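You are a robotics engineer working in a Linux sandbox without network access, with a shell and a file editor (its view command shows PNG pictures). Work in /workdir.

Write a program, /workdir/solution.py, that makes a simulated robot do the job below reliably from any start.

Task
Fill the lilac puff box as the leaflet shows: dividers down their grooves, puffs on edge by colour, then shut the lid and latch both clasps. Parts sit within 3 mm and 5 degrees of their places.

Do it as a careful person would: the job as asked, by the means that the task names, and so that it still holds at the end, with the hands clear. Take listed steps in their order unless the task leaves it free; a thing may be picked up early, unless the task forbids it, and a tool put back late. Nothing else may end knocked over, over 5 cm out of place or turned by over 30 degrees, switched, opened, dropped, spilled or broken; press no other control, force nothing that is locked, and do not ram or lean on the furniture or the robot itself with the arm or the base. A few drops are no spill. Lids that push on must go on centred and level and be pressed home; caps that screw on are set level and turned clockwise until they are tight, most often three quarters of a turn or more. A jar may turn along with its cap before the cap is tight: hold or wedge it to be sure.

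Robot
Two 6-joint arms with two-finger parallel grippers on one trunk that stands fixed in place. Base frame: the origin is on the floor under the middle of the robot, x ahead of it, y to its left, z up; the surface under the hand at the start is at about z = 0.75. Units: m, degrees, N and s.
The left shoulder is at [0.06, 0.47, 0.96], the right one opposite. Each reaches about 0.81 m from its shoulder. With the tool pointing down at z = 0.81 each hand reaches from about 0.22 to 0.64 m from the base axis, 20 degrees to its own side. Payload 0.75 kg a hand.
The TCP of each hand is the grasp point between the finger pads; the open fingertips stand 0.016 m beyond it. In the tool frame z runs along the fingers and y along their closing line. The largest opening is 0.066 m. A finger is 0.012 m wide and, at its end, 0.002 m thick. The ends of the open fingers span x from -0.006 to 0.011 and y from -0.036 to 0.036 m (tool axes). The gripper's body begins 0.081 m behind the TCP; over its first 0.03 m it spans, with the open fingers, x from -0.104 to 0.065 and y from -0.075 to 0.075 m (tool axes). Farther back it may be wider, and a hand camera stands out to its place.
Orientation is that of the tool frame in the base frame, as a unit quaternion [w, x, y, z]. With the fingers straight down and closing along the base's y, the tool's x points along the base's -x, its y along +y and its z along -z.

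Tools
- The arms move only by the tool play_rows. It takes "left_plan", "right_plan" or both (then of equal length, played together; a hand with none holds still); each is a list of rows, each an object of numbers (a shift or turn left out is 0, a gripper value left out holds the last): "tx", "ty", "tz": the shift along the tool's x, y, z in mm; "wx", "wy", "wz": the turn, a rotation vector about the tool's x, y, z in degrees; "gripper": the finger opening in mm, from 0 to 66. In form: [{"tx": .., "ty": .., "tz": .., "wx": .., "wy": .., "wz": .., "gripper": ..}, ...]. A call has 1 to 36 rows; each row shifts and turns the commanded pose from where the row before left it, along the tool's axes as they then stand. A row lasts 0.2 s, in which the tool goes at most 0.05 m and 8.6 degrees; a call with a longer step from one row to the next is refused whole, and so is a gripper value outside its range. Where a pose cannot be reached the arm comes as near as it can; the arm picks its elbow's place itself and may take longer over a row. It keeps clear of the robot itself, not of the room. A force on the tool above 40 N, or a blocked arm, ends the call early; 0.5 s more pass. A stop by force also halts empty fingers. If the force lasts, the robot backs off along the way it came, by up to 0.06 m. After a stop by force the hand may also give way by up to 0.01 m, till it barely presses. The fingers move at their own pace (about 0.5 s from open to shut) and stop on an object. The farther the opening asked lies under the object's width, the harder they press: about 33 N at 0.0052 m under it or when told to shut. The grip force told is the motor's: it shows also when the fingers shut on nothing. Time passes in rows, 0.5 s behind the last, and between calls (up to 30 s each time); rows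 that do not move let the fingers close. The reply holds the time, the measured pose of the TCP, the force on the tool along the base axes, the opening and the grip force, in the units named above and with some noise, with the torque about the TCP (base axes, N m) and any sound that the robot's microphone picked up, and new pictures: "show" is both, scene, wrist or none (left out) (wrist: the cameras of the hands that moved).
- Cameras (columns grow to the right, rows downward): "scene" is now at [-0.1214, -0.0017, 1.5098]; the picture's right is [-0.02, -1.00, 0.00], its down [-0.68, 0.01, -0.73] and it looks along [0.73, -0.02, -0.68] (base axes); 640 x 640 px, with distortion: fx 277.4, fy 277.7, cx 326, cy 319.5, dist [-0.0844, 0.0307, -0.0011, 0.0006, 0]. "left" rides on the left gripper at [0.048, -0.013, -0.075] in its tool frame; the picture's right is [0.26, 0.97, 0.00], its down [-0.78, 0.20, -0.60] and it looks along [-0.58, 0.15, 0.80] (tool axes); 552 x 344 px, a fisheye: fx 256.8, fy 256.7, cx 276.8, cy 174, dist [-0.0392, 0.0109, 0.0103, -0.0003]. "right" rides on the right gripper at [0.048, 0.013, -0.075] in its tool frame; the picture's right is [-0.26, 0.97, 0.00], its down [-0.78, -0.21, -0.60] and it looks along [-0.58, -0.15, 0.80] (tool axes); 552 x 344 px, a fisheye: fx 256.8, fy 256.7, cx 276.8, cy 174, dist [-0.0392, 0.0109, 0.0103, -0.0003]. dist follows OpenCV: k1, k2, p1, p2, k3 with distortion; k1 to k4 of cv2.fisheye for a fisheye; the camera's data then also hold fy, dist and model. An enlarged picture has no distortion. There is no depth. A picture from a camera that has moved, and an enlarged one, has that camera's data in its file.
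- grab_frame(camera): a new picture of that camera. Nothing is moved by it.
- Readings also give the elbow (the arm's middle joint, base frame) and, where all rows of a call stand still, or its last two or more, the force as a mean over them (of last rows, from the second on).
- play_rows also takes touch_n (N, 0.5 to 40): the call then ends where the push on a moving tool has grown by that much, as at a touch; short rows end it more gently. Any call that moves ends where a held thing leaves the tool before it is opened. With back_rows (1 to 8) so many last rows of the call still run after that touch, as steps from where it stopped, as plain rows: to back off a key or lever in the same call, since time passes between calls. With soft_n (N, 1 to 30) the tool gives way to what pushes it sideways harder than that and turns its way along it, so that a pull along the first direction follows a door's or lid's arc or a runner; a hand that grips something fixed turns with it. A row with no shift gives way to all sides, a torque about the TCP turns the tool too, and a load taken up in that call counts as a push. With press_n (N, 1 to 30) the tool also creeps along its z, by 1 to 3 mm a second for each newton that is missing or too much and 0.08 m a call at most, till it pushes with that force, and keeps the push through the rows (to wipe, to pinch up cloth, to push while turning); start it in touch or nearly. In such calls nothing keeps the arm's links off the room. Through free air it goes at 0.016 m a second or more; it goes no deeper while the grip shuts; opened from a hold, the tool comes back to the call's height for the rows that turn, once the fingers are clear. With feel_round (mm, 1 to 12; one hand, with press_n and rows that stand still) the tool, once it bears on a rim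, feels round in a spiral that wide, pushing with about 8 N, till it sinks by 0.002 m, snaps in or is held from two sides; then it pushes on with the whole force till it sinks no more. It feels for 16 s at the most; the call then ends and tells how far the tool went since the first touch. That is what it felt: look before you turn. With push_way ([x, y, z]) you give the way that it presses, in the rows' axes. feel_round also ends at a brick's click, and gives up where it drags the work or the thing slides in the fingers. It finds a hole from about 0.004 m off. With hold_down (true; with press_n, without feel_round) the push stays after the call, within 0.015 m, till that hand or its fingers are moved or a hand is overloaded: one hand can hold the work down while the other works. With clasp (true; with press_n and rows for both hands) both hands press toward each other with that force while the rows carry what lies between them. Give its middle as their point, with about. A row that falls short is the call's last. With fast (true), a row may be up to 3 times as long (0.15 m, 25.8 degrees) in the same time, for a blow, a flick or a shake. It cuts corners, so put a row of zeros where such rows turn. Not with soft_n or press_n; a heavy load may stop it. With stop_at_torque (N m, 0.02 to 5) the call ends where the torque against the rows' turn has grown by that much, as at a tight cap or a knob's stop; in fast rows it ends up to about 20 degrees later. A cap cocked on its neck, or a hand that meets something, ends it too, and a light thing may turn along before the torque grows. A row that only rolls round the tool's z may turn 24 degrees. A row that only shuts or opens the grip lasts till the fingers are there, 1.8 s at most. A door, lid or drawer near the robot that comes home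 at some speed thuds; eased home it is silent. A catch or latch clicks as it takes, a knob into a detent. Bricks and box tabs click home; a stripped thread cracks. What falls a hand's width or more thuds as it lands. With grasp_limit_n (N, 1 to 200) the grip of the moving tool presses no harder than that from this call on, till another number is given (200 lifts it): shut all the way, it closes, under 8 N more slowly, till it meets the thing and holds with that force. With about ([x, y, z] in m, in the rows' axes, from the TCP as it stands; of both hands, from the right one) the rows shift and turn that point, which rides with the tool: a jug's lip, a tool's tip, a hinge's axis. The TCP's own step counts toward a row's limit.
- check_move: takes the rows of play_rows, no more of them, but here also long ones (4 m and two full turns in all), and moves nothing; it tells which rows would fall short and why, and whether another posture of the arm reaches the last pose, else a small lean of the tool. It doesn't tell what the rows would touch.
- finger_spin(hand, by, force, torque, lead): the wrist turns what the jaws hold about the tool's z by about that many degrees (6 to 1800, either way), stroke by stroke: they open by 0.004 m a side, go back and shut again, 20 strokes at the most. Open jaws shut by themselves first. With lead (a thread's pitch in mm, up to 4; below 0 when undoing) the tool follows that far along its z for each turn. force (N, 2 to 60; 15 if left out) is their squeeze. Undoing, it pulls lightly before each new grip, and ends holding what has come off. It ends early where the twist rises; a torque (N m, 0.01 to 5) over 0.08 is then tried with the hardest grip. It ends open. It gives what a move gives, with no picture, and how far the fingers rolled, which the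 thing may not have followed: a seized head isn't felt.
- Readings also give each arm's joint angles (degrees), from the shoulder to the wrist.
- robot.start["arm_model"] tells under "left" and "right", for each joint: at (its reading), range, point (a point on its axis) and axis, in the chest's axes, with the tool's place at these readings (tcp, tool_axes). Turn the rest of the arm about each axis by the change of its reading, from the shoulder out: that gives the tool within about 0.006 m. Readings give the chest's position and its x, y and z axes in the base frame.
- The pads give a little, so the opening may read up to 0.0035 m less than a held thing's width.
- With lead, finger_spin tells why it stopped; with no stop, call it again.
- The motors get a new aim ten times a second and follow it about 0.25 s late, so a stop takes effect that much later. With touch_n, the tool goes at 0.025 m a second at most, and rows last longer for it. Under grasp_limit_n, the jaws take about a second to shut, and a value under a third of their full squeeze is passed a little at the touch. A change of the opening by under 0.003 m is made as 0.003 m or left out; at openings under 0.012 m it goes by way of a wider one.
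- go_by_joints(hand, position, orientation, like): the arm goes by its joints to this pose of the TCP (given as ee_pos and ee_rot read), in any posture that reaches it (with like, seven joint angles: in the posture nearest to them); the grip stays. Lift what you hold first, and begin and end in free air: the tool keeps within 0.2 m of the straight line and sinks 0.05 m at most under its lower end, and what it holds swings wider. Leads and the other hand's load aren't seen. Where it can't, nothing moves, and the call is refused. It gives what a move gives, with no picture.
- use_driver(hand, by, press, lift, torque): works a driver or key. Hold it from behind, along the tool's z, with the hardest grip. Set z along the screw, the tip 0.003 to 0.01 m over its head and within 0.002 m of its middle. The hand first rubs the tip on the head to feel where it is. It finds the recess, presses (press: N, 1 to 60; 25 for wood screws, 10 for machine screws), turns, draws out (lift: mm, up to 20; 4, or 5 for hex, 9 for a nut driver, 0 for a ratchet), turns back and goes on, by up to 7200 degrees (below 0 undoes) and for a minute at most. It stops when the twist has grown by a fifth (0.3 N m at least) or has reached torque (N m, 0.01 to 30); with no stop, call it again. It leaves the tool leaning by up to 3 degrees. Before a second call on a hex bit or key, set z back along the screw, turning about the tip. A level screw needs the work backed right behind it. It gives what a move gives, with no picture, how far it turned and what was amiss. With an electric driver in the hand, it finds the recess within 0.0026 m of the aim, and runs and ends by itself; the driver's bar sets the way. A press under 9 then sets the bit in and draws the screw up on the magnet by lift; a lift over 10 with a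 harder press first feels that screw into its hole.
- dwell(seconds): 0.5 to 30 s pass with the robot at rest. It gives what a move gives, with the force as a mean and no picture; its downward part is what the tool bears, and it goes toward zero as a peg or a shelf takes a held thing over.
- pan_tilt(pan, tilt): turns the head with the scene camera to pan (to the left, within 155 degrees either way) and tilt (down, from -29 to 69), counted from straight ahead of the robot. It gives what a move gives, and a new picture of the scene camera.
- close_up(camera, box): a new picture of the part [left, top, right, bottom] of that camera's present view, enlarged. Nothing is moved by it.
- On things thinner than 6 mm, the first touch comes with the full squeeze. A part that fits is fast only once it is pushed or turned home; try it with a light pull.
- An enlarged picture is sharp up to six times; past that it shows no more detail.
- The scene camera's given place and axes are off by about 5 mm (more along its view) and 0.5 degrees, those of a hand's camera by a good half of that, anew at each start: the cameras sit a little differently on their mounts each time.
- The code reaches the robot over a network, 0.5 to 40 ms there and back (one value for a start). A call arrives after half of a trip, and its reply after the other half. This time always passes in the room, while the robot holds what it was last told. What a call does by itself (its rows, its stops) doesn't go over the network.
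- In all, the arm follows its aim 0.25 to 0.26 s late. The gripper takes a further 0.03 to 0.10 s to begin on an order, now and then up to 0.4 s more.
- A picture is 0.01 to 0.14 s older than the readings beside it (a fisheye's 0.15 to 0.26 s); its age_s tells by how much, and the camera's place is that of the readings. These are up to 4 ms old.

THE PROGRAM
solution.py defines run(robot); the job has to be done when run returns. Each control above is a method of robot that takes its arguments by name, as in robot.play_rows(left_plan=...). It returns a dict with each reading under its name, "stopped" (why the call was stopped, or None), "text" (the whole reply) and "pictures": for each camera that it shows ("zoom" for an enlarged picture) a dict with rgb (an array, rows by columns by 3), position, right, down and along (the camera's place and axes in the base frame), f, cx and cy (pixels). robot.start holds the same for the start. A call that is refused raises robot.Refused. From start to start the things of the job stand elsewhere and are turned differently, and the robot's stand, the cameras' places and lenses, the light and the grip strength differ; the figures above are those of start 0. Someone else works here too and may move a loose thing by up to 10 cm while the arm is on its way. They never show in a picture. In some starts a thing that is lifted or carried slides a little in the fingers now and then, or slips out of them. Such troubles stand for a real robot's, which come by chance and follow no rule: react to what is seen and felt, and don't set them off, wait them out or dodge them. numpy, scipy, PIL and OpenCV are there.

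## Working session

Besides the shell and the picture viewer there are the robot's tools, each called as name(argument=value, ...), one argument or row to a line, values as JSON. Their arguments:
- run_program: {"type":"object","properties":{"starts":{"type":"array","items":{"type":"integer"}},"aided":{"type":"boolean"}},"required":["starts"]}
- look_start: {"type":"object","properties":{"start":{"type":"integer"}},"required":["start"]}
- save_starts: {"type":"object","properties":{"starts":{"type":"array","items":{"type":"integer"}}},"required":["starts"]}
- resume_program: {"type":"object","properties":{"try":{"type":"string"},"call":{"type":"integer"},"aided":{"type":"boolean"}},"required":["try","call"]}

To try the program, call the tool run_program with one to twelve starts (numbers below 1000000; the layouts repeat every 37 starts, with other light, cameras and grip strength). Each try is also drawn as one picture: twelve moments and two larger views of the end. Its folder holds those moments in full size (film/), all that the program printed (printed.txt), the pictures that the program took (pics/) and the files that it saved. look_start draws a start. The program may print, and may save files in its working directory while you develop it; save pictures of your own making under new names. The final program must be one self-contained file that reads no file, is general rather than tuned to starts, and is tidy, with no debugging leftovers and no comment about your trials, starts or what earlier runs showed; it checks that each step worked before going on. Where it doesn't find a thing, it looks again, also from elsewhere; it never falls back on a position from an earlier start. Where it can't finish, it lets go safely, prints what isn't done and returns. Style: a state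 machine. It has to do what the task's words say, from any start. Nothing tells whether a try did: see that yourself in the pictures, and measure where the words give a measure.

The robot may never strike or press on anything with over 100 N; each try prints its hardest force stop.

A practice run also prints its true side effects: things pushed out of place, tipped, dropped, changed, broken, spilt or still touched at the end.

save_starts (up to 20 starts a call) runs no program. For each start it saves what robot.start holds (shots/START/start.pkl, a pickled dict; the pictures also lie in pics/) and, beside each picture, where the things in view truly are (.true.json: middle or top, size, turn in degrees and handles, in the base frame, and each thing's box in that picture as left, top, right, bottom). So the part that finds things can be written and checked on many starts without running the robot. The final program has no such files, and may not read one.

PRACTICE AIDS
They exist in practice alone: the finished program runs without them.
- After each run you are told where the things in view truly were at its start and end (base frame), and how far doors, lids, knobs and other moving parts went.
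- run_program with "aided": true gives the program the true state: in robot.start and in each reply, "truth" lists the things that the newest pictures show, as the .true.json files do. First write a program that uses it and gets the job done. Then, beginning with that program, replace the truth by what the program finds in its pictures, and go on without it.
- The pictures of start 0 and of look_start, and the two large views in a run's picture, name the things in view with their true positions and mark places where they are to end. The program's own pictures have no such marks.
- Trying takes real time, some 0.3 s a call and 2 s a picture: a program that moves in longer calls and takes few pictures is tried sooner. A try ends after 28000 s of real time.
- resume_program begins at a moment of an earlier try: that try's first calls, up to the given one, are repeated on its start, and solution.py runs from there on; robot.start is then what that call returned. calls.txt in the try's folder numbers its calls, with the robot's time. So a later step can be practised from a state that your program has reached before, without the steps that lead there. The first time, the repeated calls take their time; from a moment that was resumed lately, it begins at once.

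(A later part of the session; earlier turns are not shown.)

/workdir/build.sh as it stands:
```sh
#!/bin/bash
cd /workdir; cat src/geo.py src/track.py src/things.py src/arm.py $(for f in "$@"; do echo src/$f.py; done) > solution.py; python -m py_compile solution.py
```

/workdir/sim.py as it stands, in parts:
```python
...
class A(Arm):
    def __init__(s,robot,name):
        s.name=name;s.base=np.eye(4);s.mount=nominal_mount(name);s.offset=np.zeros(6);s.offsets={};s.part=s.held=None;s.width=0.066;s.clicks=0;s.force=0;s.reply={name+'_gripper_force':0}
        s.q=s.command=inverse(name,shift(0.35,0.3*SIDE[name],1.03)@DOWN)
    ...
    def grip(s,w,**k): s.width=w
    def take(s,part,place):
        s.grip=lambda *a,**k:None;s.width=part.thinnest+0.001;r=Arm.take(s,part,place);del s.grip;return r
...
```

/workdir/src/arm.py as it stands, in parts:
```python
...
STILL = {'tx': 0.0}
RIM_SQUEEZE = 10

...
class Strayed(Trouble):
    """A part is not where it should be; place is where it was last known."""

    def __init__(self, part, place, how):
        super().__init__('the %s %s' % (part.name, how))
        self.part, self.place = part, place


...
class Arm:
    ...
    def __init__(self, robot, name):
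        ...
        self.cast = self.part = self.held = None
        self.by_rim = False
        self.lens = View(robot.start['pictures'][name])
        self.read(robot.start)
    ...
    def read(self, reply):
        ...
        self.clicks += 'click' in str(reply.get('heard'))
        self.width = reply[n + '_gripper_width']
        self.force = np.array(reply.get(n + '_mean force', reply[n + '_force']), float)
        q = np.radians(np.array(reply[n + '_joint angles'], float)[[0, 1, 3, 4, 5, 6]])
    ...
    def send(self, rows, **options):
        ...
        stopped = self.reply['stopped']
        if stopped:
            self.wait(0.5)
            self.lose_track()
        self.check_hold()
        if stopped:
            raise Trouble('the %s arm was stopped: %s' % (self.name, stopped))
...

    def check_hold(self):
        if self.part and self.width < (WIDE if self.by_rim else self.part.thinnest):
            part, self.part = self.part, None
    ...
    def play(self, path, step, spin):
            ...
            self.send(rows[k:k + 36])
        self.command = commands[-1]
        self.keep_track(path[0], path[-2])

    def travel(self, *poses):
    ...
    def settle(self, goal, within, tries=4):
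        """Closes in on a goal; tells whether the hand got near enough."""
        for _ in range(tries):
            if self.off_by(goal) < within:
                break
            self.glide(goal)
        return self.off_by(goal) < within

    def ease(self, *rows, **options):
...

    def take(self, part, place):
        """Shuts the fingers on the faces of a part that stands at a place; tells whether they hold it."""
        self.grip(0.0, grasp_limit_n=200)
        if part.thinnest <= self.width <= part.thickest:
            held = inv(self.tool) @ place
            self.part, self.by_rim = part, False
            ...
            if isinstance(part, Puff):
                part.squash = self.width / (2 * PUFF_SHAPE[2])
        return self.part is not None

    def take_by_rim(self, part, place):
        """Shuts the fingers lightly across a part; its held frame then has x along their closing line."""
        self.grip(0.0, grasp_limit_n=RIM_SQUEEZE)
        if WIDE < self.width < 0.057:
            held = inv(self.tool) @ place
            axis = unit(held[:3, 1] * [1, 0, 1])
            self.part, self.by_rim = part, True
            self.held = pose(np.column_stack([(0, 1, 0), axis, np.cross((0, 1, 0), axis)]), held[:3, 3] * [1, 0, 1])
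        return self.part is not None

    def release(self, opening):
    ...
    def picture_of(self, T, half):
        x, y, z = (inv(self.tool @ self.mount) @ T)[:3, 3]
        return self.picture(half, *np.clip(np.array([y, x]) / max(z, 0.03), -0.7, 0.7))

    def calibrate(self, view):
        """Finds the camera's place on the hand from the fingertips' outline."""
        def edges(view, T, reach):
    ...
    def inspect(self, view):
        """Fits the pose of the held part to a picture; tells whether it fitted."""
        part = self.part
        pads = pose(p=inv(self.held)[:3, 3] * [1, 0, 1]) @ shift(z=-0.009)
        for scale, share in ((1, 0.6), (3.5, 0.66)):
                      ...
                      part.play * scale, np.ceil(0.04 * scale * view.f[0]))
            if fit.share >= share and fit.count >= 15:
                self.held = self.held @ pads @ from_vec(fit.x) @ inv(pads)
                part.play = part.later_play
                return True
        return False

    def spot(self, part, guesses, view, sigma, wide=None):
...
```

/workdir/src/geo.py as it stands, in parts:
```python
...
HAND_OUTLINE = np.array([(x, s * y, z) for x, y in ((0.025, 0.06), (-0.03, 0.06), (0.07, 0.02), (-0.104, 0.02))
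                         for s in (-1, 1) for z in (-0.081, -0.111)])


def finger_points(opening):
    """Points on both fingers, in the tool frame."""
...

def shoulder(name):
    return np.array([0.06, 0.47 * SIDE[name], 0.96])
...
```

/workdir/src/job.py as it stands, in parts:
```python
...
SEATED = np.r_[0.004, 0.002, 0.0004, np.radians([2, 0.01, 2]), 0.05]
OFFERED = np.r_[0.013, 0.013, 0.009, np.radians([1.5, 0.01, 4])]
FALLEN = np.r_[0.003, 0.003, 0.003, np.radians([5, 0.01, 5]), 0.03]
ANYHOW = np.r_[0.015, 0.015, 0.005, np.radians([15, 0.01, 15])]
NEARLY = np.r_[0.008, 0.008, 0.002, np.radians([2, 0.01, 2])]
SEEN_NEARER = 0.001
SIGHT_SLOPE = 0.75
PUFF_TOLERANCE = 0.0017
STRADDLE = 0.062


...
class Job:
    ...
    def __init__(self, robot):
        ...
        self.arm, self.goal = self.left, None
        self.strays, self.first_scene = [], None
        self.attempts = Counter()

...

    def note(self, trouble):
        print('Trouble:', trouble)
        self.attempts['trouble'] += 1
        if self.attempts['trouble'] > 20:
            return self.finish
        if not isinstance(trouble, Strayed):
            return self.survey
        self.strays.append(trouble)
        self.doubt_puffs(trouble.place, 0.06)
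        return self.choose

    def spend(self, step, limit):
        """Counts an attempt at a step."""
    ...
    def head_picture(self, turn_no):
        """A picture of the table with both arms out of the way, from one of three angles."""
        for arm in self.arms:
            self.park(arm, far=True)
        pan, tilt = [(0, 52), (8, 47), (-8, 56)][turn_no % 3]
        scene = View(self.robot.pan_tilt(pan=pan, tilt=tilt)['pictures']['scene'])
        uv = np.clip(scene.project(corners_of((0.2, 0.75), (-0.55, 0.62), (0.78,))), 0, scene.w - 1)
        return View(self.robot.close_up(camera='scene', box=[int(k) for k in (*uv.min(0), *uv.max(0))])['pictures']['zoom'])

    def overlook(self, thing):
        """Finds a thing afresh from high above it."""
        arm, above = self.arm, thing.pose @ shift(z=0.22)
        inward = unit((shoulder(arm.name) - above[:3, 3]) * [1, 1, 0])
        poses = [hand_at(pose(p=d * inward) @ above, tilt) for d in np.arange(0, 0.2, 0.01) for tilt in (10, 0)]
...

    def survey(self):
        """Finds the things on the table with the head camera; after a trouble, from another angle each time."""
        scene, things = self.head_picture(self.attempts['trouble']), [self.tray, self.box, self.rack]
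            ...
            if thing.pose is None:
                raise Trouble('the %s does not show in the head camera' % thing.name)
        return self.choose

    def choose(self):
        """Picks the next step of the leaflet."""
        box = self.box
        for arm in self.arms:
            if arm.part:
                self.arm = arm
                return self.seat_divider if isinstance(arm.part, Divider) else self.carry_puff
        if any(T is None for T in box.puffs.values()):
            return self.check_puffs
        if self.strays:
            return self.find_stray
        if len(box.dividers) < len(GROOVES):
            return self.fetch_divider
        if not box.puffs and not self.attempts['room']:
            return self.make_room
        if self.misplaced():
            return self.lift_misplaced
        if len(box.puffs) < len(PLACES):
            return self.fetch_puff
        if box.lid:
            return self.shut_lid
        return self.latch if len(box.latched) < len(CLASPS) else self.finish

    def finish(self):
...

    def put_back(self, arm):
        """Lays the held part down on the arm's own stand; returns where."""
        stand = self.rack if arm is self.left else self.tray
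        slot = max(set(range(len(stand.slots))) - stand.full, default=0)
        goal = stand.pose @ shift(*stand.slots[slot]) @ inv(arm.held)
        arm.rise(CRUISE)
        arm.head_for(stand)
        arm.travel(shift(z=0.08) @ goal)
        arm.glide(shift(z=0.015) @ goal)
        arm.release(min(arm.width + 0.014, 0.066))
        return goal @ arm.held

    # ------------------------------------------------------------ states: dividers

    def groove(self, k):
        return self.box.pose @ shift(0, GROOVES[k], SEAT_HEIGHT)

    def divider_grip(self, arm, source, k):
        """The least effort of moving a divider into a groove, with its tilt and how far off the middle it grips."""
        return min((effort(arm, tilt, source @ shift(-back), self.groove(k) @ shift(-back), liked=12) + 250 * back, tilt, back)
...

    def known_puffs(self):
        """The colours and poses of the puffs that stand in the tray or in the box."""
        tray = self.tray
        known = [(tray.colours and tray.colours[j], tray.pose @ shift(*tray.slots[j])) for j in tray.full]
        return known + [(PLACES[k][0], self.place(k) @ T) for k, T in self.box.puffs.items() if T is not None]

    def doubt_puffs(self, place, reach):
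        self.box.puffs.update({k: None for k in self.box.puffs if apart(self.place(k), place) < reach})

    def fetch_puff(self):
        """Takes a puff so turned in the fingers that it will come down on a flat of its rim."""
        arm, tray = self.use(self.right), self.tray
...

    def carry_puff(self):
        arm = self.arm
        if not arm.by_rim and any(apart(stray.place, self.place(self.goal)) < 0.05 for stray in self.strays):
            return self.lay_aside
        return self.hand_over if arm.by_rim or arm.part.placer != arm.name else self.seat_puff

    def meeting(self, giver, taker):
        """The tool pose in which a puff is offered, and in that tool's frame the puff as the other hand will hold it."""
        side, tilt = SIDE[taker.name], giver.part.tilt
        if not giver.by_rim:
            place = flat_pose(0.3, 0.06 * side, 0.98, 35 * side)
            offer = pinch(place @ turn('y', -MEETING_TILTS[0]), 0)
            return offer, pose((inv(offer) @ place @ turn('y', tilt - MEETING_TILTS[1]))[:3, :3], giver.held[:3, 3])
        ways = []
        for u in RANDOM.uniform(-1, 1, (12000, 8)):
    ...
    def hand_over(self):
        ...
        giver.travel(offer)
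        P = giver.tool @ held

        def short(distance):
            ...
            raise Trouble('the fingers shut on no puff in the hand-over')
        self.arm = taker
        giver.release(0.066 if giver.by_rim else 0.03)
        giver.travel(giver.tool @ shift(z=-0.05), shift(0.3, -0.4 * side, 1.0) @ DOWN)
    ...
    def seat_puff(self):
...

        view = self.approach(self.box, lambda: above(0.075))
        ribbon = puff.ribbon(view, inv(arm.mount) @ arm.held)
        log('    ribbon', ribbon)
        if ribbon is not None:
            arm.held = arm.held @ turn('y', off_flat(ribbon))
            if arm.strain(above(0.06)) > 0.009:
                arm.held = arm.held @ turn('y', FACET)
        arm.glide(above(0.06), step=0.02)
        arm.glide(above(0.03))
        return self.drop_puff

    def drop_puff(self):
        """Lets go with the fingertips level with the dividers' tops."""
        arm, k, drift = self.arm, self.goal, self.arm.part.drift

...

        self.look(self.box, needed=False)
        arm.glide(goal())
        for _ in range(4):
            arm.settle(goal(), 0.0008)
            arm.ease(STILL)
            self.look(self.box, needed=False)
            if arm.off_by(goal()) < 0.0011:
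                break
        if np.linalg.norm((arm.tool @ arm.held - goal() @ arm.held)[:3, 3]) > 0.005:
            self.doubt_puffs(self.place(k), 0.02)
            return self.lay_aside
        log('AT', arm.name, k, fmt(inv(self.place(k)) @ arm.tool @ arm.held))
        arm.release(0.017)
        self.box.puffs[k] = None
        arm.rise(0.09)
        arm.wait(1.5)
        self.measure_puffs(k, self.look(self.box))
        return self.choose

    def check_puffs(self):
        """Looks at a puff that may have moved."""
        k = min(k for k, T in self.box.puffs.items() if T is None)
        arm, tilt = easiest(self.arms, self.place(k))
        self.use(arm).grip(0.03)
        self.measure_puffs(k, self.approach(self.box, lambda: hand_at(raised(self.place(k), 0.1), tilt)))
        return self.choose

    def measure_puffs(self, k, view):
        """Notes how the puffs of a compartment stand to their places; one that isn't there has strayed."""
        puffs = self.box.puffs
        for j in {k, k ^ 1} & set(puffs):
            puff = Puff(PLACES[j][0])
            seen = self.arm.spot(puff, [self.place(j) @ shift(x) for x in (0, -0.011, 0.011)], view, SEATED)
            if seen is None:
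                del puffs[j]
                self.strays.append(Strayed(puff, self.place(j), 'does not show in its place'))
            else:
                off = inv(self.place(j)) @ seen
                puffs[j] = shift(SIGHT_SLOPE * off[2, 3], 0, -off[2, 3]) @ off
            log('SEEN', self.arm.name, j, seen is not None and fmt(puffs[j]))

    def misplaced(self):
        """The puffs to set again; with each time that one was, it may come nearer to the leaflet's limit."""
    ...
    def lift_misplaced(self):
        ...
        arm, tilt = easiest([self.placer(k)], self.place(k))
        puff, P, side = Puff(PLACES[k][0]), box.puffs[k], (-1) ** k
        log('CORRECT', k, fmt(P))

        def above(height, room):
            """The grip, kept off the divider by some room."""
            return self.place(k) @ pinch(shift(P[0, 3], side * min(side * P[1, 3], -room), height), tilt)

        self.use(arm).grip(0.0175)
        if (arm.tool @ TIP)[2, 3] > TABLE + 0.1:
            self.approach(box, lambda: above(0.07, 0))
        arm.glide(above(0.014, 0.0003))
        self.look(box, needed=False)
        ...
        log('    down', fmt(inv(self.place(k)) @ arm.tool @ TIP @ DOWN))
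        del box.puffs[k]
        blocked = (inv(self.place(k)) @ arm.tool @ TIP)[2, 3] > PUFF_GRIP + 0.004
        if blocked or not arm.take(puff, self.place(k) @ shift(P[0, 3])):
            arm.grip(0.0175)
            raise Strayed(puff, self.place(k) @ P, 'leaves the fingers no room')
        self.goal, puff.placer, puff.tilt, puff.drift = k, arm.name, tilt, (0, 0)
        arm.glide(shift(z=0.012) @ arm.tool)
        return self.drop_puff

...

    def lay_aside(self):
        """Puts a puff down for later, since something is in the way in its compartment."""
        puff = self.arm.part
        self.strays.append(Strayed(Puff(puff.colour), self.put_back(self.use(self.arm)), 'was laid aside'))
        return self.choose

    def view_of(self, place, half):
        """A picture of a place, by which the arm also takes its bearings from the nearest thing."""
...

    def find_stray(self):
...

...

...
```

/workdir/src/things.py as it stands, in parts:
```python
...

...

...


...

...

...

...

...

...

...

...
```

```bash
cd /workdir && cp -r src old/src_037 && python - <<'E'
import re
def sub(f,a,b,n=1):
    s=open(f).read();assert s.count(a)==n,(f,a,s.count(a));open(f,'w').write(s.replace(a,b))
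A='src/arm.py';T='src/things.py';K='src/track.py'
# ---- arm
sub(A,"RIM_SQUEEZE = 10","RIM_SQUEEZE = 8")
sub(A,'''    """A part is not where it should be; place is where it was last known."""

    def __init__(self, part, place, how):
        super().__init__('the %s %s' % (part.name, how))
        self.part, self.place = part, place
''','''    """A part is not where it should be; place is where it was last known, or where it was laid on purpose."""

    def __init__(self, part, place, how, laid=False):
        super().__init__('the %s %s' % (part.name, how))
        self.part, self.place, self.laid, self.searched = part, place, laid, []
''')
sub(A,'''        self.width = reply[n + '_gripper_width']
''','''        self.width, self.squeeze = reply[n + '_gripper_width'], reply[n + '_gripper_force']
''')
sub(A,'''        if stopped:
            self.wait(0.5)
            self.lose_track()
        self.check_hold()
''','''        if stopped:
            self.recover()
        self.check_hold()
''')
sub(A,'''    def check_hold(self):
''','''    def recover(self):
        self.wait(0.5)
        self.lose_track()

    def check_hold(self):
''')
sub(A,'''        self.command = commands[-1]
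        self.keep_track(path[0], path[-2])
''','''        if np.abs(self.q - path[-1]).max() > np.radians(15):
            raise Trouble('the %s arm has not followed its path' % self.name)
        self.command = commands[-1]
        self.keep_track(path[0], path[-2])
''')
sub(A,'''        """Closes in on a goal; tells whether the hand got near enough."""
        for _ in range(tries):
            if self.off_by(goal) < within:
                break
            self.glide(goal)
        return self.off_by(goal) < within
''','''        """Closes in on a goal, unless something holds the hand back."""
        for _ in range(tries):
            before = self.off_by(goal)
            if before > within:
                self.glide(goal)
            if self.off_by(goal) > max(0.003, 0.8 * before):
                break

    def short_of(self, goal):
        """How far the fingertips have stayed behind a goal, along their own way."""
        return float((inv(self.tool @ TIP) @ goal @ TIP)[2, 3])
''')
sub(A,'''    def take(self, part, place):
        """Shuts the fingers on the faces of a part that stands at a place; tells whether they hold it."""
        self.grip(0.0, grasp_limit_n=200)
        if part.thinnest <= self.width <= part.thickest:
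''','''    def take(self, part, place, thickest=None):
        """Shuts the fingers on the faces of a part that stands at a place; tells whether they hold it, and it alone."""
        thickest = thickest or part.thickest
        self.grip(0.0, grasp_limit_n=200)
        if self.width > thickest:
            self.wait(0.5)
        if part.thinnest <= self.width <= thickest:
''')
sub(A,"                part.squash = self.width / (2 * PUFF_SHAPE[2])\n","                part.narrow, part.squash = 1.0, self.width / (2 * PUFF_SHAPE[2])\n")
sub(A,'''        self.grip(0.0, grasp_limit_n=RIM_SQUEEZE)
''','''        self.grip(0.0, grasp_limit_n=RIM_SQUEEZE)
        self.wait(1.5)
''')
sub(A,'''            self.held = pose(np.column_stack([(0, 1, 0), axis, np.cross((0, 1, 0), axis)]), held[:3, 3] * [1, 0, 1])
''','''            self.held = pose(np.column_stack([(0, 1, 0), axis, np.cross((0, 1, 0), axis)]), held[:3, 3] * [1, 0, 1])
            part.narrow = min((self.width + 0.002) / (2 * PUFF_RADIUS), 1.0)
''')
sub(A,'''        x, y, z = (inv(self.tool @ self.mount) @ T)[:3, 3]
        return self.picture(half, *np.clip(np.array([y, x]) / max(z, 0.03), -0.7, 0.7))
''','''        x, y, z = (inv(self.tool @ self.mount) @ T)[:3, 3]
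        way = np.clip(np.array([y, x]) / max(z, 0.03), -1.2, 1.2)
        aim = np.clip(way, -0.7, 0.7)
        return self.picture(half + np.abs(way - aim).max(), *aim)
''')
# ---- things
sub(T,"WIDE = 0.04","WIDE = 0.03")
sub(T,'''def form(part, x):
    """A part's small move by six numbers, and the change of its thickness by a seventh."""
    return from_vec(x) @ np.diag([1, part.squash + x[6], 1, 1])


''','')
sub(K,'''def search(view, thing, place, sigma, count):''','''def form(part, x):
    """A part as a grip has shaped it, after a small move by six numbers and a change of its thickness by a seventh."""
    return from_vec(x) @ np.diag([part.narrow, part.squash + x[6], 1, 1])


def search(view, thing, place, sigma, count):''')
sub(K,"thing.patch(inv(place(x))[:3, 3])","thing.patch(np.linalg.inv(place(x))[:3, 3])")
sub(K,"lambda x: seen @ moved(guess, x), sigma, 1000)","lambda x: seen @ moved(guess, x) @ form(thing, np.zeros(7)), sigma, 1000)")
sub(T,"    thinnest, thickest, squash = 0.0005, 0.004, 0.95\n","    thinnest, thickest, narrow, squash = 0.0005, 0.004, 1.0, 0.95\n")
sub(T,'''    """A foam disc whose axis is y; a grip makes it thinner."""
    thinnest, thickest = 0.005, 0.018
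''','''    """A foam disc whose axis is y; a grip makes it thinner, or narrower along its x."""
    thinnest, thickest, narrow, squash = 0.005, 0.018, 1.0, 0.97
''')
sub(T,"        self.colour, self.name, self.squash = colour, colour + ' puff', 0.97\n","        self.colour, self.name = colour, colour + ' puff'\n")
s=open(T).read()
a=s.index("    @staticmethod\n    def grips(P");b=s.index("    def ribbon(")
s=s[:a]+'''    @staticmethod
    def grips(P, count=1500):
        """Random ways to take a puff at P: the opening, the tool's poses on the way in and at the end, and how poorly
        each holds. Fingers that go round the rim may roll the puff along, away from a wall."""
        axis = P[:3, 1]
        for opening in (0.018, 0.022, 0.028):
            u = RANDOM.uniform(-1, 1, (4, count, 1))
            across = np.sign(u[0]) * axis
            along = downward(across, 45 * u[1])
            poses = tool_poses(across, along, P[:3, 3] - (0.017 + 0.003 * u[2]) * along + 0.35 * (opening - 0.016) * u[3] * across)
            yield opening, poses, poses, u[2, :, 0] ** 2
        for opening in (0.058, 0.062, 0.066):
            u = RANDOM.uniform(-1, 1, (5, 2 * count, 1))
            across = np.cos(np.pi * u[0]) * P[:3, 0] + np.sin(np.pi * u[0]) * P[:3, 2]
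            along = downward(across, 45 * u[1])
            tips = P[:3, 3] + (0.002 + 0.004 * u[2]) * along + 0.014 * u[3] ** 3 * across
            entry = tips - 0.016 * along - 0.007 * (1 + u[4]) * u[3] ** 3 * across
            yield opening, tool_poses(across, along, entry), tool_poses(across, along, tips), (4 + 2 * (u[2] - 0.5) ** 2 + 3 * u[3] ** 6)[:, 0]

'''+s[b:]
a=s.index("    def gap(self, points):\n        \"\"\"Signed distances from the open box");b=s.index("    def divider_offset")
s=s[:a]+'''    def gap(self, points, at):
        """Signed distances from the open box, which counts as solid but for the hollow in which a point at lies."""
        body, lid = (gap_to_block(points - (x, 0, 0), (0.0506, 0.135, RIM_HEIGHT)) for x in (0, 0.106))
        walls = [-0.1327, 0.1327] + [GROOVES[k] for k in self.dividers]
        if abs(at[1]) < 0.1327 and abs(at[0]) < 0.049:
            low, high = max(y for y in walls if y <= at[1]), min(y for y in walls if y > at[1])
            hollow = gap_to_block(points - (0, (low + high) / 2, 1.004), (0.0472, (high - low) / 2 - 0.00115, 1))
            ribs = [gap_to_block(np.abs(points - (0, y, 0)) - (0.045, 0, 0), (0.002, 0.004, 0.05)) for y in GROOVES]
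            body = np.min([np.maximum(body, -hollow)] + ribs, 0)
        elif abs(at[1]) < 0.1327 and abs(at[0] - 0.106) < 0.049:
            lid = np.maximum(lid, -gap_to_block(points - (0.106, 0, 1.048), (0.0472, 0.1315, 1)))
        return np.minimum(body, lid)

    def floor(self, point):
        """The height of the lowest surface under a point of the base frame."""
        return 0.004 * np.all(np.abs(apply(inv(self.pose), point)[:2]) < (0.049, 0.133))

'''+s[b:]
s=s.replace("    def gap(self, points):\n        return np.min([gap_to_block(points, step)","    def gap(self, points, at):\n        return np.min([gap_to_block(points, step)")
open(T,'w').write(s)
E
grep -n "settle(" src/job.py | grep -v "^\S*\s*\(arm\|taker\)\.settle"; grep -n "gripper_force" runs/037_start3/calls.txt | head -2; python - <<'E'
import pickle
s=pickle.load(open('/workdir/shots/0/start.pkl','rb'));print([k for k in s if k!='pictures'])
E
```

```text
['stopped', 'text', 'clock', 'left_ee_pos', 'left_ee_rot', 'left_force', 'left_ft_torque', 'left_gripper_width', 'left_gripper_force', 'left_joint angles', 'left_elbow', 'right_ee_pos', 'right_ee_rot', 'right_force', 'right_ft_torque', 'right_gripper_width', 'right_gripper_force', 'right_joint angles', 'right_elbow', 'chest position', 'chest axes', 'head pan, tilt', 'arm_model']
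```

```bash
cd /workdir && python - <<'E'
def sub(f,a,b,n=1):
    s=open(f).read();assert s.count(a)==n,(f,a,s.count(a));open(f,'w').write(s.replace(a,b))
def between(f,a,b,new):
    s=open(f).read();i=s.index(a);j=s.index(b,i);open(f,'w').write(s[:i]+new+s[j:])
T='src/things.py';J='src/job.py';G='src/geo.py'
between(T,"    @staticmethod\n    def grips(P","    def ribbon(",'''    @staticmethod
    def by_faces(P, u):
        """Ways to take a puff at P, each picked by seven numbers u between -1 and 1: the openings, the tool's
        poses on the way in and at the end, and how poorly they hold."""
        across, opening = np.sign(u[0]) * P[:3, 1], 0.023 + 0.005 * u[4]
        along = downward(across, 45 * u[1])
        tips = P[:3, 3] - (0.017 + 0.003 * u[2]) * along + 0.35 * (opening - 0.016) * u[3] * across
        return opening, tool_poses(across, along, tips), tool_poses(across, along, tips), u[2] ** 2

    @staticmethod
    def by_rim(P, u):
        """Likewise across its rim; on the way in, a finger may roll it away from a wall."""
        across = np.cos(np.pi * u[0]) * P[:3, 0] + np.sin(np.pi * u[0]) * P[:3, 2]
        along, aside = downward(across, 45 * u[1]), 0.014 * u[3] ** 3 * across
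        tips = P[:3, 3] + (0.002 + 0.004 * u[2]) * along + aside + 0.003 * u[6] * np.cross(across, along)
        entry = tips - (0.016 * along + 0.5 * (1 + u[5]) * aside) * (1 - (along @ P[:3, 1:2]) ** 2)
        poor = 4 + 2 * (u[2] - 0.5) ** 2 + 3 * u[3] ** 6 + u[6] ** 2
        return 0.061 + 0.005 * u[4], tool_poses(across, along, entry), tool_poses(across, along, tips), poor

''')
between(G,"def finger_points(opening):","def shoulder(name):",'''FINGERS = np.array([(x, s * y, TIP[2, 3] - h) for h in 0.06 * np.linspace(0, 1, 8) ** 1.5
                    for x in np.linspace(-0.0012 - 0.354 * h, 0.0088 + 0.189 * h, 3)
                    for y in (0.097 * h + 1e-5, 0.459 * h + 0.0016) for s in (-1, 1)])


def hand_points(poses, openings):
    """Points on the fingers and on the body of a hand, for many poses and openings at once."""
    fingers = FINGERS + np.sign(FINGERS) * (0, 0.5, 0) * np.reshape(openings, (-1, 1, 1))
    points = np.concatenate([fingers, np.tile(HAND_OUTLINE, (len(fingers), 1, 1))], 1)
    return points @ poses[:, :3, :3].transpose(0, 2, 1) + poses[:, None, :3, 3]


''')
sub(G,"for s in (-1, 1) for z in (-0.081, -0.111)])\n\n\nFINGERS","for s in (-1, 1) for z in (-0.081, -0.111)])\nFINGERS")

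# ---- job
sub(J,"PUFF_TOLERANCE = 0.0017\n","PUFF_TOLERANCE = 0.0017\nLONE_PUFF = 0.0115\n")
sub(J,"OFFERED = np.r_[0.013, 0.013, 0.009, np.radians([1.5, 0.01, 4])]\n","OFFERED = np.r_[0.013, 0.013, 0.009, np.radians([1.5, 0.01, 4])]\nOFFERED_ANYHOW = np.r_[0.013, 0.013, 0.013, np.radians([5, 0.01, 5])]\n")
sub(J,"NEARLY = np.r_[0.008, 0.008, 0.002, np.radians([2, 0.01, 2])]","NEARLY = np.r_[0.008, 0.008, 0.004, np.radians([5, 0.01, 5])]")
sub(J,"        self.strays, self.first_scene = [], None\n","        self.strays, self.doubts, self.first_scene, self.surveyed = [], set(), None, False\n")
between(J,"    def note(self, trouble):","    def spend(",'''    def note(self, trouble):
        print('Trouble:', trouble)
        self.attempts['trouble'] += 1
        if isinstance(trouble, Strayed):
            self.strays.insert(0, trouble)
            self.doubt_puffs(trouble.place, 0.09)
        else:
            self.surveyed = False
        return self.regroup if self.attempts['trouble'] <= 25 else self.finish

''')
sub(J,'''    def survey(self):
''','''    def regroup(self):
        """After a trouble: sees what the hands still hold, and frees an empty one from what it may touch."""
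        for arm in self.arms:
            arm.recover()
            arm.check_hold()
        for arm in self.arms:
            tips = arm.tool @ TIP
            if tips[2, 3] < TABLE + 0.08:
                self.doubt_puffs(tips, 0.03)
            if not arm.part and arm.squeeze > 2:
                arm.grip(0.066 if arm.width > WIDE else arm.width + 0.01)
            if not arm.part and np.linalg.norm((tips - self.other(arm).tool @ TIP)[:3, 3]) < 0.1:
                arm.glide(arm.tool @ shift(z=-0.07))
        return self.choose

    def survey(self):
''')
sub(J,'''                raise Trouble('the %s does not show in the head camera' % thing.name)
        return self.choose
''','''                raise Trouble('the %s does not show in the head camera' % thing.name)
        self.surveyed = True
        return self.choose
''')
between(J,"        box = self.box\n        for arm in self.arms:\n            if arm.part:\n                self.arm = arm","        if len(box.puffs) < len(PLACES):",'''        box = self.box
        if not self.surveyed:
            return self.survey
        for arm in self.arms:
            if arm.part:
                self.arm = arm
                return self.seat_divider if isinstance(arm.part, Divider) else self.carry_puff
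        self.strays.sort(key=lambda stray: stray.laid)
        if self.strays and not self.strays[0].laid:
            return self.find_stray
        if self.doubts:
            return self.check_puffs
        if len(box.dividers) < len(GROOVES):
            return self.fetch_divider
        if not box.puffs and not self.attempts['room']:
            return self.make_room
        if self.misplaced():
            return self.lift_misplaced
        if self.strays:
            return self.find_stray
''')
sub(J,'''        for arm in self.arms:
            with suppress(Trouble, self.robot.Refused):
                if arm.part:
                    self.put_back(self.use(arm))
            with suppress(Trouble, self.robot.Refused):
                self.park(arm)
        box = self.box
        seated = [T for T in box.puffs.values() if T is not None and np.linalg.norm(T[:2, 3]) < 0.003]
''','''        for arm in self.arms:
            with suppress(Trouble, self.robot.Refused):
                arm.recover()
                if arm.part:
                    self.put_back(self.use(arm))
            with suppress(Trouble, self.robot.Refused):
                arm.recover()
                self.park(arm)
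        box = self.box
        seated = [k for k, T in box.puffs.items() if k not in self.doubts and np.linalg.norm(T[:2, 3]) < 0.003]
''')
between(J,"    def put_back(self, arm):","    # ------------------------------------------------------------ states: dividers",'''    def put_back(self, arm):
        """Sets the held part down over a free slot of the arm's own stand; returns where."""
        stand = self.rack if arm is self.left else self.tray

        def above(way, height):
            return stand.pose @ shift(*stand.slots[way[0]]) @ shift(z=height) @ turn('y', way[1]) @ inv(arm.held)

        def cost(way):
            free = min([0.07] + [apart(above(way, 0) @ arm.held, stray.place) for stray in self.strays])
            return arm.strain(above(way, 0.015), above(way, 0.08)) - free + 1e-5 * abs(way[1]) + (way[0] in stand.full)

        way = min(product(range(len(stand.slots)), (0, -FACET, FACET) if isinstance(arm.part, Puff) else (0,)), key=cost)
        self.approach(stand, lambda: above(way, 0.08))
        arm.glide(above(way, 0.015))
        arm.settle(above(way, 0.015), 0.0015, 2)
        arm.release(min(arm.width + 0.016, 0.066))
        return arm.tool @ arm.held

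''')
between(J,"    def known_puffs(self):","    def fetch_puff(self):",'''    def known_puffs(self):
        """The colours and poses of the puffs that stand in the tray or in the box, or wait their turn beside them."""
        tray = self.tray
        known = [(tray.colours and tray.colours[j], tray.pose @ shift(*tray.slots[j])) for j in tray.full]
        known += [(stray.part.colour, stray.place) for stray in self.strays[1:] if stray.laid]
        return known + [(PLACES[k][0], self.place(k) @ T) for k, T in self.box.puffs.items()]

    def doubt_puffs(self, place, reach):
        self.doubts |= {k for k in self.box.puffs if apart(self.place(k), place) < reach}

''')
between(J,"    def carry_puff(self):","    def meeting(",'''    def carry_puff(self):
        """A puff goes in only where nothing can be in its way."""
        arm, partner = self.arm, self.box.puffs.get(self.goal ^ 1, np.eye(4))
        if arm.by_rim:
            return self.hand_over
        if not all(stray.laid for stray in self.strays):
            return self.lay_aside
        if self.doubts:
            return self.check_puffs
        if partner[1, 3] * (-1) ** self.goal > 0.0025 or partner[1, 1] < np.cos(np.radians(7)):
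            return self.lay_aside
        return self.seat_puff if arm.part.placer == arm.name else self.hand_over

''')
between(J,"        P = giver.tool @ held\n","        self.arm = taker\n",'''        P, spin = giver.tool @ giver.held, inv(giver.held) @ held

        def short(distance):
            return pinch(P @ spin, puff.tilt) @ shift(z=-distance)

        taker.travel(short(0.1), short(0.05))
        for distance, wide in ((0.015, OFFERED_ANYHOW if giver.by_rim else OFFERED), (0.0, None)):
            P = taker.spot(puff, [P], taker.picture(), LOOSE, wide)
            if P is None:
                raise Trouble('the offered puff does not show')
            taker.glide(short(distance))
        taker.settle(short(0.0), 0.0015)
        if not taker.take(puff, P @ spin):
            raise Trouble('the fingers shut on no puff in the hand-over')
''')
between(J,"        view = self.approach(self.box, lambda: above(0.075))\n        ribbon","    def drop_puff(self):",'''        view = self.approach(self.box, lambda: above(0.075))
        if not arm.seen or (inv(arm.held) @ TIP)[2, 3] < 0.008:
            return self.lay_aside
        ribbon = puff.ribbon(view, inv(arm.mount) @ arm.held)
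        log('    ribbon', ribbon)
        if ribbon is not None:
            arm.held = arm.held @ turn('y', off_flat(ribbon))
            if arm.strain(above(0.06)) > 0.009:
                arm.held = arm.held @ turn('y', FACET)
        arm.glide(above(0.06), step=0.02)
        arm.glide(above(0.03))
        return self.drop_puff

''')
between(J,"        self.look(self.box, needed=False)\n        arm.glide(goal())\n        for _ in range(4):","    def misplaced(self):",'''        self.look(self.box, needed=False)
        arm.glide(goal())
        for _ in range(4):
            if arm.short_of(goal()) > 0.008:
                break
            arm.settle(goal(), 0.0008)
            arm.ease(STILL)
            self.look(self.box, needed=False)
            if arm.off_by(goal()) < 0.0011:
                break
        if np.linalg.norm((arm.tool @ arm.held - goal() @ arm.held)[:3, 3]) > 0.005:
            self.doubt_puffs(self.place(k), 0.02)
            return self.lay_aside
        log('AT', arm.name, k, fmt(inv(self.place(k)) @ arm.tool @ arm.held))
        self.box.puffs[k] = np.eye(4)
        self.doubts.add(k)
        arm.release(0.017)
        arm.rise(0.09)
        arm.wait(1.5)
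        self.measure_puffs(k, self.look(self.box))
        return self.choose

    def check_puffs(self):
        """Looks at puffs that may have moved; a hand that holds another one keeps it out of the view."""
        k = min(self.doubts)
        arm, tilt = easiest(self.arms, self.place(k))
        beside = shift(y=0.035 * SIDE[arm.name] * bool(self.use(arm).part))
        if not arm.part:
            arm.grip(0.03)
        self.measure_puffs(k, self.approach(self.box, lambda: hand_at(raised(self.place(k) @ beside, CRUISE), tilt)))
        return self.choose

    def measure_puffs(self, k, view):
        """Notes how the puffs of a compartment stand to their places; one that isn't there has strayed."""
        puffs = self.box.puffs
        for j in {k, k ^ 1} & set(puffs):
            puff, guesses = Puff(PLACES[j][0]), [puffs.pop(j)] + [shift(x) for x in (-0.011, 0.011, -0.02, 0.02)]
            seen = self.arm.spot(puff, [self.place(j) @ guess for guess in guesses], view, SEATED)
            self.doubts.discard(j)
            if seen is None:
                self.strays.append(Strayed(puff, self.place(j) @ guesses[0], 'does not show in its place'))
            else:
                off = inv(self.place(j)) @ seen
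                puffs[j] = shift(SIGHT_SLOPE * off[2, 3], 0, -off[2, 3]) @ off
            log('SEEN', self.arm.name, j, seen is not None and fmt(puffs[j]))

''')
sub(J,'''        if (arm.tool @ TIP)[2, 3] > TABLE + 0.1:
            self.approach(box, lambda: above(0.07, 0))
''','''        if (arm.tool @ TIP)[2, 3] > TABLE + 0.1 or apart(arm.tool @ TIP, self.place(k)) > 0.03:
            self.approach(box, lambda: above(0.07, 0))
''')
between(J,"        del box.puffs[k]\n        blocked","        self.goal, puff.placer, puff.tilt, puff.drift = k, arm.name",'''        del box.puffs[k]
        self.doubts.discard(k)
        blocked = (inv(self.place(k)) @ arm.tool @ TIP)[2, 3] > PUFF_GRIP + 0.004
        if blocked or not arm.take(puff, self.place(k) @ shift(P[0, 3]), LONE_PUFF):
            self.attempts['no room for puff %d' % k] += 1
            arm.grip(0.0175)
            raise Strayed(puff, self.place(k) @ P, 'leaves the fingers no room')
''')
between(J,"    def lay_aside(self):","    def view_of(",'''    def lay_aside(self):
        """Puts a puff down, to be taken afresh when its turn comes."""
        puff = self.arm.part
        self.strays.append(Strayed(Puff(puff.colour), self.put_back(self.use(self.arm)), 'was laid aside', laid=True))
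        return self.choose

''')
between(J,"    def find_stray(self):","    # ------------------------------------------------------------ states: lid and clasps",'''    def sight(self, stray, half, wide):
        """Updates the place of a stray from a picture, sought anywhere in it or only nearby; tells whether it showed."""
        arm, part = self.arm, stray.part
        view, camera = self.view_of(stray.place, half), arm.tool @ arm.mount
        guesses = [sighted(camera[:3, 3], patch @ stance, floor + part.height(stance))
                   for patch in self.patches(part, view, camera, stray.place)[:3]
                   for stance in part.stances for floor in (0.003, 0.02, 0.05)]
        seen = arm.spot(part, guesses if wide is ANYHOW else [stray.place], view, FALLEN, wide)
        if seen is not None:
            resting = self.box.floor(seen[:3, 3]) + part.height(seen)
            stray.place = seen if seen[2, 3] - TABLE > resting + 0.006 else sighted(camera[:3, 3], seen, resting)
        log('    stray', seen is not None and fmt(inv(self.box.pose) @ stray.place), seen is not None and self.box.pose[:3, :3].T @ seen[:3, 1])
        return seen is not None

    def find_stray(self):
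        """Looks down on where a part was last known, from high up and then from nearer."""
        stray = self.strays[0]
        part = stray.part = Puff(stray.part.colour)
        self.spend('fetching back a ' + part.name, 14)
        for height, half in ((0.29, 0.9), (0.23, 0.6)):
            arm = self.use(min(self.arms, key=lambda arm: apart(pose(p=shoulder(arm.name)), stray.place)))
            arm.rise(CRUISE)
            arm.grip(0.066)
            self.peer(stray.place, height)
            if not self.sight(stray, half, ANYHOW):
                return self.scan_table
        k = min(self.free_places(part.colour), key=lambda k: apart(self.place(k), stray.place))
        off = inv(self.place(k)) @ stray.place
        near = np.all(np.abs(off[:3, 3] - (0, -0.003 * (-1) ** k, 0)) < (0.022, 0.006, 0.006))
        if near and abs(off[1, 1]) > 0.98 and not self.attempts['no room for puff %d' % k]:
            self.box.puffs[k] = shift(*off[:2, 3])
            self.doubts.add(k)
            self.strays.pop(0)
            return self.choose
        return self.pick_stray

    def scan_table(self):
        """Seeks a stray's colour with the head camera, first where there was none at the start."""
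        stray, before = self.strays[0], self.first_scene
        view = self.head_picture(self.spend('seeking a ' + stray.part.name, 7) - 1)
        stray.laid = False
        stray.searched.append(stray.place)
        spent = stray.searched + [P for colour, P in self.known_puffs() if colour == stray.part.colour]
        fresh = [T for T in self.patches(stray.part, view, view.T, stray.searched[0]) if all(apart(T, P) > 0.025 for P in spent)]
        fresh.sort(key=lambda T: apart(T, self.tray.pose) > 0.13 and bool(sample(stray.part.colouring(before), before.project([[T[:3, 3]]])) > 0.5))
        log('    scan', [fmt(T) for T in fresh])
        stray.place = fresh[0] if fresh else shift(*RANDOM.normal(size=2) * 0.05) @ stray.searched[0]
        self.strays.append(self.strays.pop(0))
        return self.choose

    def room(self, points, place):
        """How far points near a place are from the table and from all that is on it; foam gives a little."""
        gaps = [points[..., 2] - TABLE] + [thing.gap(apply(inv(thing.pose), points), (inv(thing.pose) @ place)[:3, 3])
                                           for thing in (self.box, self.rack, self.tray) if apart(thing.pose, place) < 0.3]
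        gaps += [Puff.gap(apply(inv(P), points)) + 0.0015 for _, P in self.known_puffs() if apart(P, place) < 0.09]
        return np.min(gaps, 0)

    def best_grip(self, arm, part, place, like=None):
        """The opening and the tool's poses that take a part with the most room round the fingers, if possible like another pose."""
        def lack(gaps):
            return np.maximum(2.5 - 1000 * gaps.min(1), 0) ** 2

        def ranked(kind, u):
            u = u[:, kind(place, u)[2][:, 2, 2] < -0.65]
            openings, entries, goals, poor = kind(place, u)
            coming, there = hand_points(entries, openings), hand_points(goals, openings)
            cost = poor[:, 0] + 8 * (1 + goals[:, 2, 2]) + 0.7 * lack(part.gap(apply(inv(place), coming)))
            cost += lack(np.minimum(self.room(coming, place), self.room(there, place)))
            if like is not None:
                cost += 3 * (3 - np.sum(goals[:, :3, :3] * like[:3, :3], (1, 2)))
            ways = [(cost[n] + 1000 * arm.strain(goals[n], goals[n] @ shift(z=-0.09)) + 0.4 * inverse(arm.name, goals[n])[5] ** 2,
                     u[:, n], openings[n, 0], entries[n], goals[n]) for n in np.argsort(cost)[:400]]
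            return sorted(ways, key=lambda way: way[0])[:15]

        best = []
        for kind in (part.by_faces, part.by_rim):
            ways = ranked(kind, RANDOM.uniform(-1, 1, (7, 3000, 1)))
            for spread in (0.25, 0.1) * bool(ways):
                u = np.repeat(np.stack([way[1] for way in ways], 1), 40, 1)
                ways = ranked(kind, np.clip(u + spread * RANDOM.normal(size=u.shape) * RANDOM.random((1, u.shape[1], 1)), -1, 1))
            best += ways[:1]
        best = min(best, key=lambda way: way[0])
        log('    grip %.1f %.1f' % (best[0], 1000 * best[2]), fmt(inv(self.box.pose) @ best[4] @ TIP @ DOWN), 'entry', 1000 * (inv(best[4]) @ best[3])[:3, 3])
        return best[2:]

    def pick_stray(self):
        """Plans a grip, looks again from just before it, and plans anew if that shows the part otherwise."""
        stray, arm, goal = self.strays[0], self.arm, None
        puff, k = stray.part, self.free_places(stray.part.colour)[0]
        for _ in range(3):
            planned = stray.place
            opening, entry, goal = self.best_grip(arm, puff, planned, goal)
            high = entry @ shift(z=-0.08)
            arm.rise(CRUISE)
            arm.grip(opening)
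            arm.travel(raised(high, max(CRUISE + 0.016, high[2, 3] - TABLE)))
            arm.glide(high, entry @ shift(z=-0.03), step=0.02)
            self.sight(stray, 0.8, NEARLY)
            if np.linalg.norm((stray.place - planned)[:3, 3]) < 0.003 and abs(stray.place[:3, 1] @ planned[:3, 1]) > 0.99:
                break
        entry, goal = (pose(p=(stray.place - planned)[:3, 3]) @ T for T in (entry, goal))
        arm.settle(entry @ shift(z=-0.03), 0.0015, 2)
        self.doubt_puffs(stray.place, 0.05)
        arm.glide(entry, goal, step=0.006)
        arm.settle(goal, 0.001, 2)
        log('    reached', fmt(inv(goal) @ arm.tool))
        self.goal, puff.placer, puff.drift = k, self.placer(k).name, (0.0003, 0)
        puff.tilt = easiest([self.placer(k)], self.place(k))[1]
        upright = pose((arm.tool @ DOWN @ turn('y', puff.tilt))[:3, :3], stray.place[:3, 3])
        taken = arm.take_by_rim(puff, stray.place) if opening > WIDE else arm.take(puff, upright, LONE_PUFF)
        log('    width', arm.width)
        stray.laid = False
        if taken:
            self.strays.pop(0)
        else:
            arm.grip(opening)
        arm.glide(arm.tool @ shift(z=-0.06))
        if taken and arm.by_rim:
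            arm.rise(CRUISE)
            seen = arm.spot(puff, [arm.tool @ arm.held @ turn('x', a) for a in (0, -20, 20, -40, 40)], arm.picture(), FALLEN)
            arm.held = arm.held if seen is None else inv(arm.tool) @ seen
        return self.choose

''')
A='src/arm.py'
sub(A,"        self.by_rim = False\n        self.lens","        self.by_rim = self.seen = False\n        self.lens")
sub(A,'''        """Fits the pose of the held part to a picture; tells whether it fitted."""
        part = self.part
''','''        """Fits the pose of the held part to a picture, and notes whether it was seen there."""
        part = self.part
''')
sub(A,'''            if fit.share >= share and fit.count >= 15:
                self.held = self.held @ pads @ from_vec(fit.x) @ inv(pads)
                part.play = part.later_play
                return True
        return False
''','''            self.seen = fit.share >= share and fit.count >= 15
            if self.seen:
                self.held = self.held @ pads @ from_vec(fit.x) @ inv(pads)
                part.play = part.later_play
                break
''')
sub('src/log.py',"ok=_ins(a,v);f=LAST['fit'];e['held']","_ins(a,v);ok=a.seen;f=LAST['fit'];e['held']")
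sub('src/log.py',"'make_room check_divider","'regroup make_room check_divider")
sub('sim.py',"job.strays=[];job.attempts","job.strays=[];job.doubts=set();job.surveyed=True;job.attempts")
sub('t44.py',"job.strays=[];job.attempts","job.strays=[];job.doubts=set();job.surveyed=True;job.attempts")
sub('sim.py',"s.clicks=0;s.force=0;","s.clicks=0;s.force=0;s.seen=True;s.by_rim=False;s.squeeze=0;")
sub('sim.py',"def take(s,part,place):","def take(s,part,place,t=None):")
E
./build.sh job log p8 && python sim.py 3 0 1 13 14
```

```text
0 D4l16 D3l12 D2l12 D1l12 D0l12 p1l4 p0l4 p3l4 p2l4 p5l4 p4l4 p6r18 p7r10 p8r8 p9r8 p10r8 p11r8 LID left (58, -62, -80) 0 LATCH 0 left 10 1 LATCH 1 right 10 1
1 D3l20 D4r24 D3l20 D2l12 D1l12 D0l12 p1l4 p0l4 p3l4 p2l4 p5l4 p4l4 p7l14 p6l8 p8r16 p9r12 p10r8 p11r8 LID left (58, -62, -80) 0 LATCH 0 left 10 1 LATCH 1 right 10 1
      !! shut_lid/l/dip 8
13 D4l12 D3l12 D2l12 D1l12 D0l12 ROOM [39.4 -7.2  0. ] [0. 0. 0.] 21 9 D2l12 p1l4 p0l4 p3l4 p2l4 p4r14 p5r8 p6r8 p7r8 p8r8 p9r8 p10r8 p11r8 LID right (58, -70, -80) 3 LATCH 0 left 10 1 LATCH 1 right 10 1
14 D3l20 D4r40 D3l20 D2l12 D1l12 D0l12 p1l4 p0l4 p3l4 p2l4 p5l4 p4l4 p7l16 p6l8 p8l26 p9r32 p10r26 p11r22 LID left (58, -70, -80) 0 LATCH 0 left 10 1 LATCH 1 right 10 1
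      !! latch/l/dip 11
```

```bash
cd /workdir && python - <<'E'
def sub(f,a,b,n=1):
    s=open(f).read();assert s.count(a)==n,(f,a,s.count(a));open(f,'w').write(s.replace(a,b))
J='src/job.py'
sub(J,"        puff, P, side = Puff(PLACES[k][0]), box.puffs[k], (-1) ** k\n","        puff, P, side = Puff(PLACES[k][0]), box.puffs[k], (-1) ** k\n        top = P[1, 3] + PUFF_GRIP * P[1, 2]\n")
sub(J,"side * min(side * P[1, 3], -room)","side * min(side * top, -room)")
E
cat > t49.py <<'E'
from t44 import *
import sim
sim.log=lambda *a:sim._p(*a)
job=mk(0);B=job.box.pose;arm=job.left
def case(name,x,y,z,lean,yaw=0,partner=None):
    job.box.puffs={} if partner is None else {partner:np.eye(4)}
    P=B@shift(x/1e3,y/1e3,z/1e3)@turn('z',yaw)@turn('x',lean);t0=time.time();sim._p('%-28s'%name,end='')
    o,e,g=job.best_grip(arm,Puff('pink'),P)
    h=hand_points(g[None],[o])[0];he=hand_points(e[None],[o])[0]
    sim._p('            room %.1f part(entry) %.1f  t %.1f'%(1e3*job.room(h,P).min(),1e3*Puff.gap(apply(inv(P),he)).min(),time.time()-t0))
case('alone centre',0,66,31,0);case('alone at divider',0,78.8,31,0);case('alone x15 at divider',15,78.8,31,0)
case('lean39',0,66,26.8,39);case('lean39 x15',15,66,26.8,39);case('lean20',-8,60,29.8,20);case('yaw30',0,66,31,0,30)
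case('partner',0,74.8,31,0,0,3);case('partner at div',0,78.8,31,0,0,3);case('partner x12',12,77,31,0,0,3);case('partner lean 8',0,75,31,8,0,3)
case('flat on top',0,50,66,90);case('tilt on top',0,60,62,65);case('on two',0,66,84,0,0,3)
case('in lid flat',106,50,56,90);case('in lid upright',140,50,75,0,20);case('flat by wall',-80,50,8,90);case('upright at wall',-59,50,27,0,90);case('lean on wall',-72,50,24,-35,90)
E
python t49.py
```

```text
alone centre                    grip 0.2 22.7 [ 0.7 66.7 48. ] [-0.   2.3 -0. ] entry [0. 0. 0.]
            room 3.0 part(entry) 2.7  t 1.6
alone at divider                grip 5.8 58.6 [-0.  76.9 29.7] [  4.6   2.7 -89.9] entry [  0.    0.  -15.9]
            room 2.1 part(entry) 6.0  t 1.5
alone x15 at divider            grip 9.9 56.5 [14.1 77.4 32.3] [ 17.9  -7.8 -88.3] entry [  0.    0.1 -15.8]
            room 1.3 part(entry) 6.0  t 1.6
lean39                          grip 5.6 62.1 [-0.  65.9 26.1] [  0.8   1.2 -89.8] entry [ -0.   0. -10.]
            room 2.5 part(entry) 5.4  t 1.5
lean39 x15                      grip 8.9 57.4 [10.8 67.5 27.1] [ 12.4  -6.9 -98.7] entry [  0.    2.2 -10.6]
            room 1.6 part(entry) 2.5  t 1.6
lean20                          grip 5.3 57.5 [-9.1 60.4 28.3] [-10.9   4.6 -85.7] entry [ -0.    0.7 -13.3]
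            room 2.1 part(entry) 3.9  t 1.6
yaw30                           grip 0.6 21.0 [ 0.2 66.1 47.9] [-0.2  0.7 30. ] entry [0. 0. 0.]
            room 2.5 part(entry) 2.5  t 1.5
partner                         grip 4.6 60.1 [ 0.9 75.5 28.7] [  4.8   2.4 -89.9] entry [ -0.   -0.7 -15.9]
            room 3.4 part(entry) 6.1  t 1.7
partner at div                  grip 4.9 60.4 [ 0.2 77.1 27.2] [  5.9   5.9 -89.9] entry [  0.   -0.  -15.7]
            room 2.7 part(entry) 5.6  t 1.7
partner x12                     grip 6.5 58.0 [ 4.2 77.1 29.3] [ 11.7   5.8 -89.3] entry [  0.    4.9 -15.4]
            room 2.1 part(entry) 2.8  t 1.7
partner lean 8                  grip 4.3 60.0 [-0.2 75.5 27.2] [  3.3   1.3 -90.1] entry [  0.    0.  -15.9]
            room 2.6 part(entry) 5.3  t 1.7
flat on top                     grip 4.0 66.0 [-0.2 50.  62.2] [  0.1   0.3 -49.7] entry [ 0.  0. -0.]
            room 4.1 part(entry) 6.2  t 0.9
tilt on top                     grip 4.2 61.2 [ 0.4 59.8 58.1] [ -3.    4.1 -80.3] entry [ 0.  -0.1 -3. ]
            room 4.3 part(entry) 3.4  t 0.9
on two                          grip 0.2 27.6 [  0.7  69.3 101. ] [ 0.   2.4 -0. ] entry [0. 0. 0.]
            room 42.8 part(entry) 2.5  t 1.7
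in lid flat                     grip 4.0 59.9 [106.1  50.   52.1] [ -1.4  -4.6 -34.2] entry [ 0.  -0.  -0.1]
            room 3.7 part(entry) 3.2  t 0.5
in lid upright                  grip 0.8 27.5 [134.6  50.8  91.4] [  2.8 -16.1  19.9] entry [0. 0. 0.]
            room 32.0 part(entry) 3.2  t 0.8
flat by wall                    grip 4.3 60.5 [-79.9  49.9   4.2] [-0.  -0.2 -3.8] entry [ 0.  0. -0.]
            room 4.0 part(entry) 3.5  t 0.5
upright at wall                 grip 5.1 58.7 [-58.2  50.7  23. ] [  4.4 -18.6  -0.7] entry [  0.   -0.1 -14.4]
            room 2.5 part(entry) 3.9  t 0.9
lean on wall                    grip 2.3 26.3 [-78.7  55.1  38.6] [ 13.9 -41.2 -91.6] entry [0. 0. 0.]
            room 15.2 part(entry) 2.3  t 0.9
```

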